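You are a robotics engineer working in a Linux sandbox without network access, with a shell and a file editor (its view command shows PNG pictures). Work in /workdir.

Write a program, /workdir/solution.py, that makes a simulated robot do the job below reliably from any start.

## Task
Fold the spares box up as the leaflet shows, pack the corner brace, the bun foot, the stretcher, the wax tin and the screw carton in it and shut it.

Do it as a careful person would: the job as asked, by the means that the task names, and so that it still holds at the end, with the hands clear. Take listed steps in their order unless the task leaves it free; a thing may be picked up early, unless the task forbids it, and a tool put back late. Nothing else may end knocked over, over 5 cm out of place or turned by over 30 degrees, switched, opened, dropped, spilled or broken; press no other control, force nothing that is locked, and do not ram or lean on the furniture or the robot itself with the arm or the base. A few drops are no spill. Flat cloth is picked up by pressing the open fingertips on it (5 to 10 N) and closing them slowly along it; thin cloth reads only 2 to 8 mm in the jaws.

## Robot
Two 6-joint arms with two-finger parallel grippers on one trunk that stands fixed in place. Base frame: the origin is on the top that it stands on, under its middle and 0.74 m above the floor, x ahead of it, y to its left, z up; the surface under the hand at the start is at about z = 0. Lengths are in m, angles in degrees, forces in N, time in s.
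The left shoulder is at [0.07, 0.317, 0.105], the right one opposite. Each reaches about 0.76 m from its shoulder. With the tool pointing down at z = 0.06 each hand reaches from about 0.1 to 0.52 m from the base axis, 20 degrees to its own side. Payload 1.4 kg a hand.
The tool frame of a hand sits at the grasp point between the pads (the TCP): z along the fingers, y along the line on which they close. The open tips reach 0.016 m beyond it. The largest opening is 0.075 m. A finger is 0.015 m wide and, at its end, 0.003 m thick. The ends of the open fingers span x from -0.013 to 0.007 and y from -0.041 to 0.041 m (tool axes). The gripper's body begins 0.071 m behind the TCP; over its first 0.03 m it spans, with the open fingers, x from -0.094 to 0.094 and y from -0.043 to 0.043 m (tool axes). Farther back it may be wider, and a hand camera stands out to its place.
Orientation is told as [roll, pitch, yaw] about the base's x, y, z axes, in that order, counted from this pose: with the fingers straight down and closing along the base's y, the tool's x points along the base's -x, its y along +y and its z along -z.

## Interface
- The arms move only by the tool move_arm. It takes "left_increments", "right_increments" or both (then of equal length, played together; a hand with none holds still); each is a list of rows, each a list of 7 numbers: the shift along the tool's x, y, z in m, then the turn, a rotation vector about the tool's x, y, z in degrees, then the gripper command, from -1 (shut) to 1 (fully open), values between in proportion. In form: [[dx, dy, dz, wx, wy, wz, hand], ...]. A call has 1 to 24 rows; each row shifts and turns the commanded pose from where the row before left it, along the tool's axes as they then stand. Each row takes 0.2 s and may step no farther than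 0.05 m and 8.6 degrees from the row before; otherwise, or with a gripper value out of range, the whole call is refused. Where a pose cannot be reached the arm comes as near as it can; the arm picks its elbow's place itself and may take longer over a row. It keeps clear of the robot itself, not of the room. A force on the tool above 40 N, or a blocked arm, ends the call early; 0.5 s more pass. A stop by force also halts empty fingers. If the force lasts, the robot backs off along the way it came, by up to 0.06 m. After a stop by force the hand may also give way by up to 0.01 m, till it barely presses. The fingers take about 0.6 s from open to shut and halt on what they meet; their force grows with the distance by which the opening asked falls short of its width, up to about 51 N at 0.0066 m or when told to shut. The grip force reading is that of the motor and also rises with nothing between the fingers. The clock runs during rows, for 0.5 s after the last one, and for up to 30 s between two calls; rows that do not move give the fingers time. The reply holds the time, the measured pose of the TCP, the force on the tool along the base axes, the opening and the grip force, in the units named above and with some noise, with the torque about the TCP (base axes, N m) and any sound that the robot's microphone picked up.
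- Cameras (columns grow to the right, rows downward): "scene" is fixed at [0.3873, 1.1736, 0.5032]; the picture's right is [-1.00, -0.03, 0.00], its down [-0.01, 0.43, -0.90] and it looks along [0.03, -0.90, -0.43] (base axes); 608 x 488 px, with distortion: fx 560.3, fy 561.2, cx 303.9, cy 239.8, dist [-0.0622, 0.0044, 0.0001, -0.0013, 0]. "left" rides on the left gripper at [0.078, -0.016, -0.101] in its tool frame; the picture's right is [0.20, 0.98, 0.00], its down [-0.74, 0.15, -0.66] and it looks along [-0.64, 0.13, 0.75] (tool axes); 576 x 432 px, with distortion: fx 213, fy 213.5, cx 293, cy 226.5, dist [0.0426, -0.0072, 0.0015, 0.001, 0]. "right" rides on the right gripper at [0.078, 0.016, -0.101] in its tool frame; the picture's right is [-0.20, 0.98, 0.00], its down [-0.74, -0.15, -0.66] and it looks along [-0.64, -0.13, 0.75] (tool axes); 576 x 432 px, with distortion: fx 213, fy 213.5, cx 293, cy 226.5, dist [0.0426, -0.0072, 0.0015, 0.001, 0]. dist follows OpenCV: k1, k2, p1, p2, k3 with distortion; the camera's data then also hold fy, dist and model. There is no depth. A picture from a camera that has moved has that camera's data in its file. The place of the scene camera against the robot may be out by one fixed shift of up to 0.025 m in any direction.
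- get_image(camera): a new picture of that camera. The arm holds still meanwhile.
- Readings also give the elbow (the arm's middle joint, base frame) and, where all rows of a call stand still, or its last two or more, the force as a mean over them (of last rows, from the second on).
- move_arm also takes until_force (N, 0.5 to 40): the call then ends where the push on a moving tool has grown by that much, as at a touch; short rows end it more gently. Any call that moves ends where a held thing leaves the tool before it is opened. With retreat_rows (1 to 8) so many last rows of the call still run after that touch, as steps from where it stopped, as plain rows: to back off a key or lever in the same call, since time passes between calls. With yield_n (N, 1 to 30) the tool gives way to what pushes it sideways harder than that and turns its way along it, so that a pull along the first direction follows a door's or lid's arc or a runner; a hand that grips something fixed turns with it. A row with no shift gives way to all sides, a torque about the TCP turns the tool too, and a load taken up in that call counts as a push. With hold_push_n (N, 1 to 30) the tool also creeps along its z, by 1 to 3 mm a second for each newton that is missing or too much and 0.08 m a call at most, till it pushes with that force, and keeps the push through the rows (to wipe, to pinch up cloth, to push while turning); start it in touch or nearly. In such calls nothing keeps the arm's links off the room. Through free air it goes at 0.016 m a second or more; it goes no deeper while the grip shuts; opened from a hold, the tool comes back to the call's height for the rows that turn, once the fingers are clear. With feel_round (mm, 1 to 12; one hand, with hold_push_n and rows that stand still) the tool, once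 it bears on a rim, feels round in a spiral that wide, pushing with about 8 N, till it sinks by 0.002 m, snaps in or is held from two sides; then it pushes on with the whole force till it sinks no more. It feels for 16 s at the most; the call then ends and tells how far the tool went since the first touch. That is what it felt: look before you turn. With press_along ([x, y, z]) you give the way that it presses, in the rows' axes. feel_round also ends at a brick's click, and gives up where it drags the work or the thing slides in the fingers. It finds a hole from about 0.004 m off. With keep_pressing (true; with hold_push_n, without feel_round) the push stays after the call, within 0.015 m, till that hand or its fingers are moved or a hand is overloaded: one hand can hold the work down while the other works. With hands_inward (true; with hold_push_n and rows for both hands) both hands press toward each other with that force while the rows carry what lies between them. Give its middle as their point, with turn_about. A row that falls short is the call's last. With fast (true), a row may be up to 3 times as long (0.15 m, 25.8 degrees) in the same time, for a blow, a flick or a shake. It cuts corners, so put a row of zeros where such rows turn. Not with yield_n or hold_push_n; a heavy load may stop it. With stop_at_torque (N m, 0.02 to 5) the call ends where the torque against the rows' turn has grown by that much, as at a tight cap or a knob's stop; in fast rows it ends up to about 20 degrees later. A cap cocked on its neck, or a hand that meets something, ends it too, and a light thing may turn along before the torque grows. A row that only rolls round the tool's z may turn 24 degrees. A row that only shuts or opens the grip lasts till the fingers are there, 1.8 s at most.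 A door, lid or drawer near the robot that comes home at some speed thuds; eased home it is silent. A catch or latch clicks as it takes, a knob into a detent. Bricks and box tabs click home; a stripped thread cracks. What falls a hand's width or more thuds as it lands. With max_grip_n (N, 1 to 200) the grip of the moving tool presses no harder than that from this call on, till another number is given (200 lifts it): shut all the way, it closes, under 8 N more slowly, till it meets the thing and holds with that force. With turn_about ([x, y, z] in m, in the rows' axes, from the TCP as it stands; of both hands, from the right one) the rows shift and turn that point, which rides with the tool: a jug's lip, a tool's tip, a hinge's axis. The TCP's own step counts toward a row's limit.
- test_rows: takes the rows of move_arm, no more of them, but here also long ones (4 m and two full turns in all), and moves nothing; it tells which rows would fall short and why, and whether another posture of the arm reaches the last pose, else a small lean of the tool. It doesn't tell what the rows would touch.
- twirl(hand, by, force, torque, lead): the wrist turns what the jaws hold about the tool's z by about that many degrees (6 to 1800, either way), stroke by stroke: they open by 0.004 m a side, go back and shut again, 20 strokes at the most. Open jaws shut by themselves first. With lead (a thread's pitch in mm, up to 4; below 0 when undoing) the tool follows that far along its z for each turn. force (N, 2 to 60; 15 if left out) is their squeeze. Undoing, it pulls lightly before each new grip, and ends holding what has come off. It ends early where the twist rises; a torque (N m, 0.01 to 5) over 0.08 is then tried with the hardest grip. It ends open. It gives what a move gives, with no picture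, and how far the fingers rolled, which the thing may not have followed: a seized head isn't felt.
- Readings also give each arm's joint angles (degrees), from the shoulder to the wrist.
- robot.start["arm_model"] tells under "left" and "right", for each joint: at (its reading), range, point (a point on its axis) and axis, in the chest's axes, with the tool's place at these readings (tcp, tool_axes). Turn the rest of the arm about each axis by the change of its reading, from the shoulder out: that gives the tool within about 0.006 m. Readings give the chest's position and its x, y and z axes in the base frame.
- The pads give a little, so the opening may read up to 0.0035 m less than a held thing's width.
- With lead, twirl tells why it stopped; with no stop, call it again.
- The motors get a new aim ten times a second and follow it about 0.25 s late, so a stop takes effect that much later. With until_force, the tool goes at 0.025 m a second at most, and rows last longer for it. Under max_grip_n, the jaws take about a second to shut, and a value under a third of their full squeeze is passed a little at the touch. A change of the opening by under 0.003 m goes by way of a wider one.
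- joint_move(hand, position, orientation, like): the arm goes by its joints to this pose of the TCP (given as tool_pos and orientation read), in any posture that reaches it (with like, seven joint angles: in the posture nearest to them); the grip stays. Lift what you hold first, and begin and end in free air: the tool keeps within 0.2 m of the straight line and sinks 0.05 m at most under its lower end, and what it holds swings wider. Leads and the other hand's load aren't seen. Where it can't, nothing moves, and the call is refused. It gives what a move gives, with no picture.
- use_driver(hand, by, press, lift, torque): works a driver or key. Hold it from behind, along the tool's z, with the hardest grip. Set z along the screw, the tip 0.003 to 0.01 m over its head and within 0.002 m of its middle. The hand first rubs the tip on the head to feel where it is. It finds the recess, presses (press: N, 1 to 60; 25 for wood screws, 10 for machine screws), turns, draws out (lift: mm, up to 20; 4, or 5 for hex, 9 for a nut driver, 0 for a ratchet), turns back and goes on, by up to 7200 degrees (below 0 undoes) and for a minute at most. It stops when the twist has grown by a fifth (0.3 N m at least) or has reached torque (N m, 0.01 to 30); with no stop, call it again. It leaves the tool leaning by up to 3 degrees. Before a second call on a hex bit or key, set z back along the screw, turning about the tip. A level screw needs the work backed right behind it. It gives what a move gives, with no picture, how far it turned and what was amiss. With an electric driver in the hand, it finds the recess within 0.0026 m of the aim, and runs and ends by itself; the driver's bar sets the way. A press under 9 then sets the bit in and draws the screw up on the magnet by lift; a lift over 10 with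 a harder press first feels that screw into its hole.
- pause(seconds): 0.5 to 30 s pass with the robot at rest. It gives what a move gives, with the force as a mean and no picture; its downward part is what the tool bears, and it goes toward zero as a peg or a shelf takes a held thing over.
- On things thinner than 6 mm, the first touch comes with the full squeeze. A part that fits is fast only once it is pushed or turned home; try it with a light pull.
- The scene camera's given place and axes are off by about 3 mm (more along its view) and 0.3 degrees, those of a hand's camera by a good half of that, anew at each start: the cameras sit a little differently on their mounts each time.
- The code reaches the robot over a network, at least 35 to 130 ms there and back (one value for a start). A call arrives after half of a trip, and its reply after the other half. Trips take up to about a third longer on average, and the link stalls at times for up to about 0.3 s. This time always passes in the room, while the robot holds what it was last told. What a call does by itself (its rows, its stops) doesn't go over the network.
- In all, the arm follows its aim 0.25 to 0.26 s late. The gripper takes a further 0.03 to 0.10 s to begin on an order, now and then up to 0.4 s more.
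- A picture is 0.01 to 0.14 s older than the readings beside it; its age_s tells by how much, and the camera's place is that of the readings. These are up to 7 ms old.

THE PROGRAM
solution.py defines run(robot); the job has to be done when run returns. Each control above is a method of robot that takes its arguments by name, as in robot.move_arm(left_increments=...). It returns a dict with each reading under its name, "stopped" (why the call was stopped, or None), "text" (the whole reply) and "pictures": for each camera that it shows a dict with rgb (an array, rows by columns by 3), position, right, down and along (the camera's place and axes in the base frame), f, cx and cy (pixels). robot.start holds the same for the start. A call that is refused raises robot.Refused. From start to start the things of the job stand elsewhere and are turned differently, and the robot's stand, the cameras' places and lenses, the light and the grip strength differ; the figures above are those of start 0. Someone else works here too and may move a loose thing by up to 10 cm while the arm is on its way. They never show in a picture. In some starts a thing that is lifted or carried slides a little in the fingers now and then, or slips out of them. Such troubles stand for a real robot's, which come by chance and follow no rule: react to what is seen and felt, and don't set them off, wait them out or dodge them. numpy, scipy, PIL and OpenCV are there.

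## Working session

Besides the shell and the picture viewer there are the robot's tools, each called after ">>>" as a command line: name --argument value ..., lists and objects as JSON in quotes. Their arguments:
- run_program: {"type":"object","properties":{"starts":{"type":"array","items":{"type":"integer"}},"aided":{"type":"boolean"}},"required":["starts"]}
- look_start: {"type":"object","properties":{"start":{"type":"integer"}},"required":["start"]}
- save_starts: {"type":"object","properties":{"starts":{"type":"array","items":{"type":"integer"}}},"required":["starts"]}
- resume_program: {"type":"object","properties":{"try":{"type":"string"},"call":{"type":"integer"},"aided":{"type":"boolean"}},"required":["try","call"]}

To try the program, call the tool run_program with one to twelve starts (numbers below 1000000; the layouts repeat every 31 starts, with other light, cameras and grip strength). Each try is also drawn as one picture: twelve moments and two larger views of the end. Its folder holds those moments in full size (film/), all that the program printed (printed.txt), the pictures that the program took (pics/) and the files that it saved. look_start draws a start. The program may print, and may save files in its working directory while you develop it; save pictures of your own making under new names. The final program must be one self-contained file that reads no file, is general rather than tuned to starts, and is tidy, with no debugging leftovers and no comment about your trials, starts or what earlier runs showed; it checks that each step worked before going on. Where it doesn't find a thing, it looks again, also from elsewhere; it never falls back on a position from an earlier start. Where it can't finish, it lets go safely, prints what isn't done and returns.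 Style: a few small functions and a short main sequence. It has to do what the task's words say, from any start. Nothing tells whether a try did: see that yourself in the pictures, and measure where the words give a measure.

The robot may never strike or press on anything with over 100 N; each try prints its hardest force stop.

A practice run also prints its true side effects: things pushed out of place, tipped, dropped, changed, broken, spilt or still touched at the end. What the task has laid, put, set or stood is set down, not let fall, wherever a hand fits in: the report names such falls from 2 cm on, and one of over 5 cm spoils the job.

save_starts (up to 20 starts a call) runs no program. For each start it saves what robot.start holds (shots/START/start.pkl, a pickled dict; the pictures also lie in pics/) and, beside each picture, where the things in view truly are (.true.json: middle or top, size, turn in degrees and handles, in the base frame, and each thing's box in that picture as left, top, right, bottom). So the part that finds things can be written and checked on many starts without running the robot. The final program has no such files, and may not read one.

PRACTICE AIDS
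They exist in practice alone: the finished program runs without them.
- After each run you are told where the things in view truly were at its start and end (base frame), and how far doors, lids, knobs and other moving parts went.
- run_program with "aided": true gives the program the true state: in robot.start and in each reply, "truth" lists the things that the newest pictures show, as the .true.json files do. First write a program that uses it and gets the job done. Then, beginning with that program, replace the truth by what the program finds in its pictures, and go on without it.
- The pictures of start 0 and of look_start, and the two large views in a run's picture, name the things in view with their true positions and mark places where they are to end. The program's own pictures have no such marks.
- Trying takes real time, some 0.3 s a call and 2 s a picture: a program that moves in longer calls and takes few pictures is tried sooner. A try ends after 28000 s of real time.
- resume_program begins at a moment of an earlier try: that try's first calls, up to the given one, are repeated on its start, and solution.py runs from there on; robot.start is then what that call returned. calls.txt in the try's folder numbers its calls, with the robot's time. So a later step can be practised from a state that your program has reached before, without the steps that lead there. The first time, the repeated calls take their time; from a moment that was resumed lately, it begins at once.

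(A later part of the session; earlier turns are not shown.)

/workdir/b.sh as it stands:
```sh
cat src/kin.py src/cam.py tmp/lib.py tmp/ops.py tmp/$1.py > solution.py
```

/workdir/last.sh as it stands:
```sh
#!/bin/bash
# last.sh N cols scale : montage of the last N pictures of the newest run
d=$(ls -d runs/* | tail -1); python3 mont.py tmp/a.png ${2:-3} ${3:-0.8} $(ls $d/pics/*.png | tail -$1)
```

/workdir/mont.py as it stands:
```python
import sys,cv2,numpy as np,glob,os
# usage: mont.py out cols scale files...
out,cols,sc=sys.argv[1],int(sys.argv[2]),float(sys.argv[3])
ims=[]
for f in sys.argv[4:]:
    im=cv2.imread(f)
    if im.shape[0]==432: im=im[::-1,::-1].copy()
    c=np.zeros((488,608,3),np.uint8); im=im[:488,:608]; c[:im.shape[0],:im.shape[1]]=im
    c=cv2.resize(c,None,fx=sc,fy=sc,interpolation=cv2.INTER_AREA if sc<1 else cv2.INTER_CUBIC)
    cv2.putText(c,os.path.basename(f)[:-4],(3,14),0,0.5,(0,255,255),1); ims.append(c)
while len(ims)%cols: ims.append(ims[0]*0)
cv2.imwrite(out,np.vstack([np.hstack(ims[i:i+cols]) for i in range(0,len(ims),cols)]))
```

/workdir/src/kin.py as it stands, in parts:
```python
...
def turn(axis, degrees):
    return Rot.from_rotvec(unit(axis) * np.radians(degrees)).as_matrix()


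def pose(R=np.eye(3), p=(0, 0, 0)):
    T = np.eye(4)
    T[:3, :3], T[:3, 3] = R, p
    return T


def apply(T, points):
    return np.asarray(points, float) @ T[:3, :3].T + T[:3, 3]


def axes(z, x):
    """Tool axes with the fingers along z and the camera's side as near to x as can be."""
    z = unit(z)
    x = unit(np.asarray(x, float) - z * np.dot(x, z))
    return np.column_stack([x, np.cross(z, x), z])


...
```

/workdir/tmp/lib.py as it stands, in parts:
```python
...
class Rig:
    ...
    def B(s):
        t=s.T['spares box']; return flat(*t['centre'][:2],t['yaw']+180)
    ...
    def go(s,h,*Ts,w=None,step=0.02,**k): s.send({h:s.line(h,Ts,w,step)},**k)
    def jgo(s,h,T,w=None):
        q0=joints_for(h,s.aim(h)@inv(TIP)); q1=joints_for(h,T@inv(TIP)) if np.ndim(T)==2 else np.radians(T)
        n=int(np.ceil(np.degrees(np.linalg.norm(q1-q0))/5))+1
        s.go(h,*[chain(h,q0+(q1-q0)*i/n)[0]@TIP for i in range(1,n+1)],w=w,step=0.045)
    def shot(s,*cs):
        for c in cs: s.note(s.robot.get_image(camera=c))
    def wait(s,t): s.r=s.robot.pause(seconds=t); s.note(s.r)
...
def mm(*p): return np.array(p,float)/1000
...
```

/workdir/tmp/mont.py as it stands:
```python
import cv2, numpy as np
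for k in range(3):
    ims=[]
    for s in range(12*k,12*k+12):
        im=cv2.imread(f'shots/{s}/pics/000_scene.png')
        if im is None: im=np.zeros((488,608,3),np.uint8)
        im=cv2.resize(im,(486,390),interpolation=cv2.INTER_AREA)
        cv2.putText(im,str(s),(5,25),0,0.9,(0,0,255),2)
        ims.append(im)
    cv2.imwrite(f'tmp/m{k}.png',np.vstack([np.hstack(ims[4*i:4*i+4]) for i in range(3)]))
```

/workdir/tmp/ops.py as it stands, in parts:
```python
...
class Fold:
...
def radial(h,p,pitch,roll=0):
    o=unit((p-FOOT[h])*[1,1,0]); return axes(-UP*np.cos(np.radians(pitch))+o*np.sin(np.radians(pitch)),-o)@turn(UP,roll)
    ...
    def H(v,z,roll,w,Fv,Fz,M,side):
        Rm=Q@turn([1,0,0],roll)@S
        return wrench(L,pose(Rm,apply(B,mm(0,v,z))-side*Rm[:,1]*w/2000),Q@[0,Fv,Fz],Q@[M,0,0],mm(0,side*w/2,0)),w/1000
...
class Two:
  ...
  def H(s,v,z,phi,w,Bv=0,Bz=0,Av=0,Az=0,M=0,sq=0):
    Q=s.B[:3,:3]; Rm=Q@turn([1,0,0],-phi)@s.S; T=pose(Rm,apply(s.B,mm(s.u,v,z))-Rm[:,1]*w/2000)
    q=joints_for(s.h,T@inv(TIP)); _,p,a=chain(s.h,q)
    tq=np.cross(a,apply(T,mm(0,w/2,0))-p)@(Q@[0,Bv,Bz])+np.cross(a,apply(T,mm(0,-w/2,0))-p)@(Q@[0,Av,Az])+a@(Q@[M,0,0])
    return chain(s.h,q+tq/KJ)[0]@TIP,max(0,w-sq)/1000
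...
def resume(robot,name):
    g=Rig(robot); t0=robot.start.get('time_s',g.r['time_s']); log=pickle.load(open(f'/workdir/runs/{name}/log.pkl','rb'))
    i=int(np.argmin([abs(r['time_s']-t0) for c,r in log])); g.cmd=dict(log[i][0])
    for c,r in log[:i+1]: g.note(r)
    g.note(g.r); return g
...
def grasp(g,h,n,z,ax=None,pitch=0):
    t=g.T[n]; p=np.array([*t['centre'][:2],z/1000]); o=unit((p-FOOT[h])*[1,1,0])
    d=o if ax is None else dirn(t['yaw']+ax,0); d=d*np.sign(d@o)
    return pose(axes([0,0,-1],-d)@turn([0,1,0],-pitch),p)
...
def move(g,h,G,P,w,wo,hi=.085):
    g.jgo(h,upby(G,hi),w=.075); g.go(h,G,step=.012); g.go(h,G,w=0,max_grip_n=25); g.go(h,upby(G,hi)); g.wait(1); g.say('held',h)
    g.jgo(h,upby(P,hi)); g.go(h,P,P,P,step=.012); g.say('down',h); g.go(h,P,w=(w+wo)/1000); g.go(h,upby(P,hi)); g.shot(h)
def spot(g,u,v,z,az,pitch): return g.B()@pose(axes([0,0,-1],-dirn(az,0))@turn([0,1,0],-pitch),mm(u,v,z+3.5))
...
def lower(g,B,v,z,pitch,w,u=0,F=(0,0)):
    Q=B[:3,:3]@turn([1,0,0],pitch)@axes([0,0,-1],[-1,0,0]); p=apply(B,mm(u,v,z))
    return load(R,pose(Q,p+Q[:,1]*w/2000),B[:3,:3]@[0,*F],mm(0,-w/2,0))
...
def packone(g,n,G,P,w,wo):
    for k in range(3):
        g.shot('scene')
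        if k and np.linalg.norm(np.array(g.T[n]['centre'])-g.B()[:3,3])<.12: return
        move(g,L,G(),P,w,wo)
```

```bash
cd /workdir && cat > tmp/exp9.py <<'E'
HIDE={'WT','IW','FW','RFE','LFE','RS','LS'}
def run(robot):
    g=resume(robot,'054_start0'); B=g.B(); o=pose(p=[-.004,0,0])
    Q=B[:3,:3]@axes([0,0,-1],[0,-1,0])@turn([0,1,0],22); H=lambda v,z: pose(Q,apply(B,mm(0,v,z)))
    g.wait(2); g.go(R,*[lower(g,B,-84-180*np.cos(b),180*np.sin(b),50,75) for b in np.radians([65,50,35,25])],lower(g,B,-320,70,45,75)); g.shot('right'); g.say('rest')
    g.go(L,H(-70,6)); g.go(L,H(-70,6),w=.02); g.go(L,H(-70,70)); p=apply(B,mm(0,-40,100)); g.jgo(L,pose(radial(L,p,15),p)); g.shot('left'); g.say('out')
    say=g.say; g.say=lambda *a:0
    G=grasp(g,L,'stretcher',5,0,44); p=np.array([.50,.43,.005]); move(g,L,G,pose(G[:3,:3],p),20,20)
    packone(g,'stretcher',lambda:grasp(g,L,'stretcher',4,0,12),spot(g,0,-58,4,0,12),20,6)
    packone(g,'bun foot',lambda:grasp(g,L,'bun foot',2,None,25)@o,spot(g,-45,-16,2,60,25)@o,52,8)
    packone(g,'corner brace',lambda:grasp(g,L,'corner brace',8,0,25),spot(g,45,-15,8,0,25),36,6)
    g.say=say; g.shot('scene'); g.say('packed')
E
sh b.sh exp9
```

```text
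(no output)
```

>>> resume_program --try "054_start0" --call 405 --aided true

```text
start 0: the program crashed; ended at 868 s after 19 calls; force stops 0; side effects: none; picture: runs/055_start0/film.png
truly, at the start (base frame, m): spares box middle [0.322, 0.347, 0.002], turned 147.0 degrees; corner brace middle [0.435, 0.632, 0.016], turned -178.0 degrees; spares box inside top [0.321, 0.346, 0.003], turned 147.0 degrees; bun foot middle [0.523, 0.565, 0.014], turned -6.0 degrees; stretcher middle [0.657, 0.497, 0.011], turned -155.0 degrees; wax tin middle [0.284, -0.018, 0.011], turned -149.0 degrees; screw carton middle [0.14, -0.204, 0.013], turned -78.0 degrees; spares box right front ear middle [0.275, 0.509, 0.002], turned to -0.0 degrees (shut 90.0, open 0.0); spares box right side middle [0.215, 0.417, 0.002], turned to 0.0 degrees (shut 90.0, open 0.0); spares box right back ear middle [0.156, 0.325, 0.002], turned to 0.0 degrees (shut 90.0, open 0.0); tape measure middle [0.198, -0.071, 0.019], turned -49.0 degrees; spares box front wall middle [0.382, 0.439, 0.002], turned to -0.0 degrees (shut 90.0, open 0.0); spares box wall top middle [0.397, 0.463, 0.002], turned to -0.0 degrees (shut 90.0, open 0.0); spares box inner wall middle [0.413, 0.487, 0.002], turned to -0.0 degrees (shut 90.0, open 0.0); spares box back wall middle [0.262, 0.255, 0.002], turned to -0.0 degrees (shut 90.0, open 0.0); spares box right lid wing middle [0.105, 0.229, 0.002], turned to 0.0 degrees (shut 90.0, open 0.0)
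truly, at the end (base frame, m): spares box middle [0.335, 0.274, 0.002], turned 140.0 degrees; corner brace middle [0.435, 0.632, 0.016], turned -178.0 degrees; spares box inside top [0.334, 0.273, 0.003], turned 140.0 degrees; bun foot middle [0.523, 0.565, 0.014], turned -6.0 degrees; stretcher middle [0.657, 0.497, 0.011], turned -155.0 degrees; wax tin middle [0.321, 0.332, 0.014], turned -36.0 degrees; screw carton middle [0.278, 0.192, 0.021], turned -42.0 degrees; spares box lid flap middle [0.156, 0.06, 0.101], turned to 62.5 degrees (shut 90.0, open 0.0); spares box lid middle [0.203, 0.116, 0.047], turned to 10.2 degrees (shut 90.0, open 0.0); tape measure middle [0.186, -0.067, 0.019], turned -52.0 degrees; spares box wall top middle [0.387, 0.337, 0.053], turned to 80.6 degrees (shut 90.0, open 0.0); spares box left lid wing middle [0.284, 0.055, 0.066], turned to 75.9 degrees (shut 90.0, open 0.0); spares box right lid wing middle [0.126, 0.186, 0.065], turned to 70.1 degrees (shut 90.0, open 0.0); spares box front wall middle [0.389, 0.339, 0.027], turned to 89.5 degrees (shut 90.0, open 0.0); spares box inner wall middle [0.384, 0.334, 0.029], turned to 98.4 degrees (shut 90.0, open 0.0); spares box back wall middle [0.265, 0.191, 0.008], turned to 14.2 degrees (shut 90.0, open 0.0)
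truly, parts that move: spares box right front ear turns from 90 (shut) to 0 (open) degrees: -0 at the start, -0 to 89.6 on the way, 89.6 at the end; spares box right side turns from 90 (shut) to 0 (open) degrees: 0 at the start, 0 to 91.5 on the way, 91.1 at the end; spares box right back ear turns from 90 (shut) to 0 (open) degrees: 0 at the start, 0 to 126.8 on the way, 84.8 at the end; spares box front wall turns from 90 (shut) to 0 (open) degrees: -0 at the start, -0 to 89.5 on the way, 89.5 at the end; spares box wall top turns from 90 (shut) to 0 (open) degrees: -0 at the start, -0 to 80.8 on the way, 80.6 at the end; spares box inner wall turns from 90 (shut) to 0 (open) degrees: -0 at the start, -0 to 98.4 on the way, 98.4 at the end; spares box back wall turns from 90 (shut) to 0 (open) degrees: -0 at the start, -0.2 to 48.4 on the way, 14.2 at the end; spares box right lid wing turns from 90 (shut) to 0 (open) degrees: 0 at the start, 0 to 70.2 on the way, 70.1 at the end
rest t836 [0.334, 0.272, 0.001] 140.0 0 FL62 BW15 RBE125 LBE117 LID11
out t845 [0.335, 0.274, 0.002] 140.0 0 FL62 RBE85 BW14 LBE82
Traceback (most recent call last):
  File "solution.py", line 380, in run
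    packone(g,'stretcher',lambda:grasp(g,L,'stretcher',4,0,12),spot(g,0,-58,4,0,12),20,6)
    ~~~~~~~^^^^^^^^^^^^^^^^^^^^^^^^^^^^^^^^^^^^^^^^^^^^^^^^^^^^^^^^^^^^^^^^^^^^^^^^^^^^^^
  File "solution.py", line 371, in packone
    move(g,L,G(),P,w,wo)
    ~~~~^^^^^^^^^^^^^^^^
  File "solution.py", line 328, in move
    g.jgo(h,upby(G,hi),w=.075); g.go(h,G,step=.012); g.go(h,G,w=0,max_grip_n=25); g.go(h,upby(G,hi)); g.wait(1); g.say('held',h)
    ~~~~~^^^^^^^^^^^^^^^^^^^^^
  File "solution.py", line 166, in jgo
    n=int(np.ceil(np.degrees(np.linalg.norm(q1-q0))/5))+1
                                            ~~^~~
TypeError: unsupported operand type(s) for -: 'NoneType' and 'float'
```

```bash
cd /workdir && ./last.sh 2 2 1; tail -3 runs/055_start0/calls.txt
```

```text
422 868.0 s move_arm
423 868.0 s get_image
424 868.1 s get_image
```

View /workdir/tmp/a.png

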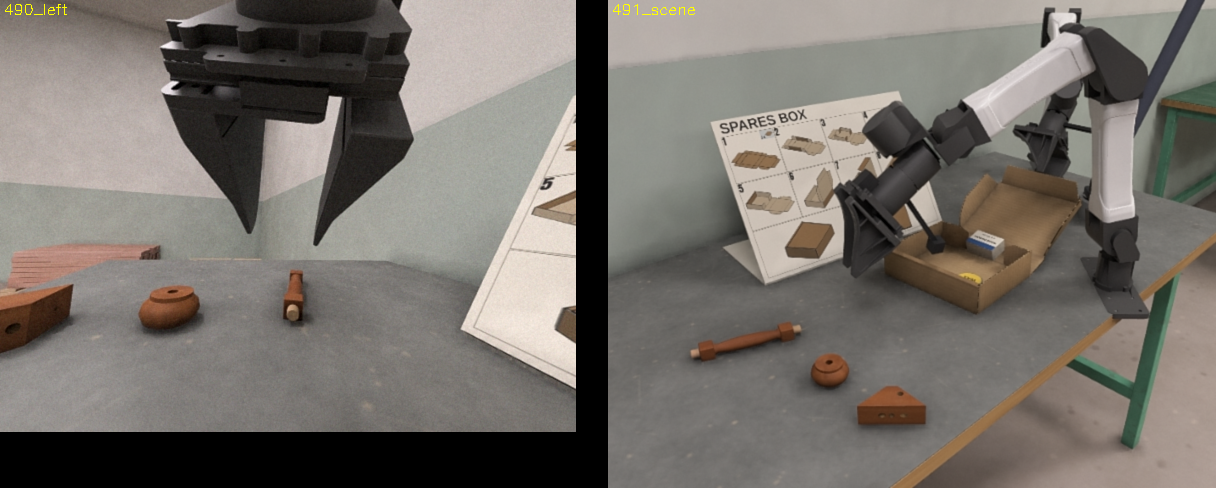

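```bash
cd /workdir; ls; ls runs | tail -8; cat b.sh; wc -l src/*.py tmp/lib.py tmp/ops.py; cat src/kin.py src/cam.py
```

```text
b.sh
last.sh
mont.py
pics
runs
shots
solution.py
src
start0
tmp
048_start0
049_start0
050_start0
051_start0
052_start0
053_start0
054_start0
055_start0
cat src/kin.py src/cam.py tmp/lib.py tmp/ops.py tmp/$1.py > solution.py
   31 src/cam.py
   78 src/kin.py
   73 tmp/lib.py
  189 tmp/ops.py
  371 total
import numpy as np
import cv2
from scipy.spatial.transform import Rotation as Rot

UP = np.array([0.0, 0.0, 1.0])
FOOT = {"left": np.array([0.06, 0.3, 0.105]), "right": np.array([0.06, -0.3, 0.105])}
UPPER, FORE, WRIST, CRANK = 0.264, 0.2523, 0.0739, np.radians(13.76)
WRIST_TO_TCP = np.array([0.044, 0.0, 0.1664])
JOINT_LOW = np.radians([-148, -88, 2, -88, -88, -118])
JOINT_HIGH = np.radians([148, 118, 175, 88, 88, 118])


def unit(v):
    v = np.asarray(v, float)
    return v / np.linalg.norm(v)


def turn(axis, degrees):
    return Rot.from_rotvec(unit(axis) * np.radians(degrees)).as_matrix()


def pose(R=np.eye(3), p=(0, 0, 0)):
    T = np.eye(4)
    T[:3, :3], T[:3, 3] = R, p
    return T


def apply(T, points):
    return np.asarray(points, float) @ T[:3, :3].T + T[:3, 3]


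def axes(z, x):
    """Tool axes with the fingers along z and the camera's side as near to x as can be."""
    z = unit(z)
    x = unit(np.asarray(x, float) - z * np.dot(x, z))
    return np.column_stack([x, np.cross(z, x), z])


def joints_for(hand, T):
    """Azimuth, shoulder, elbow, wrist pitch, wrist yaw and roll for a tool pose; None out of reach."""
    w = T[:3, 3] - T[:3, :3] @ WRIST_TO_TCP - FOOT[hand]
    azimuth = np.arctan2(w[1], w[0])
    out = np.array([np.cos(azimuth), np.sin(azimuth), 0])
    side = np.array([-out[1], out[0], 0])
    x, z = T[:3, 0], T[:3, 2]
    yaw = np.arcsin(np.clip(z @ side, -1, 1))
    pitch = np.arctan2(z @ out, z[2]) % (2 * np.pi)
    r, h = w @ out - 0.02 - WRIST * np.sin(pitch), w[2] - WRIST * np.cos(pitch)
    c = (r * r + h * h - UPPER ** 2 - FORE ** 2) / (2 * UPPER * FORE)
    if abs(c) > 1:
        return None
    bend = np.arccos(c)
    shoulder = np.arctan2(r, h) - np.arctan2(FORE * np.sin(bend), UPPER + FORE * c)
    x0 = out * np.cos(pitch) - UP * np.sin(pitch)
    roll = np.arctan2(np.cross(x0, x) @ z, x0 @ x)
    return np.array([azimuth, shoulder, bend + CRANK, pitch - shoulder - bend - CRANK, yaw, roll])


def room(hand, T):
    """Degrees left to the nearest joint limit at a tool pose; below zero it can't be reached."""
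    q = joints_for(hand, T)
    if q is None:
        return -90.0
    return np.degrees(min((q - JOINT_LOW).min(), (JOINT_HIGH - q).min(), q[2] - CRANK - 0.15))


def chain(hand, q):
    """Tool pose at these joint angles, with a point on each joint's axis and the axes."""
    out = np.array([np.cos(q[0]), np.sin(q[0]), 0])
    side = np.array([-out[1], out[0], 0])
    lean = np.cumsum(q[1:4]) - [0, CRANK, 0]
    links = np.outer(np.sin(lean), out) + np.outer(np.cos(lean), UP)
    points = FOOT[hand] + np.cumsum([0 * out, 0.02 * out, *(links * [[UPPER], [FORE], [WRIST]]), 0 * out], axis=0)
    x0 = out * np.cos(lean[2]) - UP * np.sin(lean[2])
    z = links[2] * np.cos(q[4]) + side * np.sin(q[4])
    y0 = side * np.cos(q[4]) - links[2] * np.sin(q[4])
    R = np.column_stack([x0 * np.cos(q[5]) + y0 * np.sin(q[5]), y0 * np.cos(q[5]) - x0 * np.sin(q[5]), z])
    return pose(R, points[5] + R @ WRIST_TO_TCP), points, np.array([UP, side, side, side, -x0, z])


class View:
    """A picture with its lens and the camera's pose."""

    def __init__(self, picture):
        self.rgb = np.asarray(picture["rgb"], np.uint8)
        self.K = np.array([[picture["f"], 0, picture["cx"]], [0, picture.get("fy", picture["f"]), picture["cy"]], [0, 0, 1.0]])
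        self.dist = np.array(picture.get("dist", np.zeros(5)), float)
        R = Rot.from_matrix(np.column_stack([picture["right"], picture["down"], picture["along"]])).as_matrix()
        self.T = pose(R, picture["position"])

    def project(self, points, T=None):
        """Pixels of points in the base frame; far outside the picture for what the lens can't see."""
        T = self.T if T is None else T
        c = (np.asarray(points, float) - T[:3, 3]) @ T[:3, :3]
        depth = np.maximum(c[..., 2], 1e-4)
        x, y = c[..., 0] / depth, c[..., 1] / depth
        k1, k2, p1, p2, k3 = self.dist
        r2 = np.minimum(x * x + y * y, 3.2)
        scale = 1 + r2 * (k1 + r2 * (k2 + r2 * k3))
        x, y = np.clip(x, -4, 4), np.clip(y, -4, 4)
        u = x * scale + 2 * p1 * x * y + p2 * (r2 + 2 * x * x)
        v = y * scale + p1 * (r2 + 2 * y * y) + 2 * p2 * x * y
        return np.stack([self.K[0, 0] * u + self.K[0, 2], self.K[1, 1] * v + self.K[1, 2]], -1)

    def on_plane(self, pixels, z=0.0):
        """Points at height z that these pixels show."""
        xy = cv2.undistortPoints(np.asarray(pixels, float).reshape(-1, 1, 2), self.K, self.dist)[:, 0]
        rays = np.column_stack([xy, np.ones(len(xy))]) @ self.T[:3, :3].T
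        return self.T[:3, 3] + rays * ((z - self.T[2, 3]) / np.minimum(rays[:, 2:], -1e-3))
```

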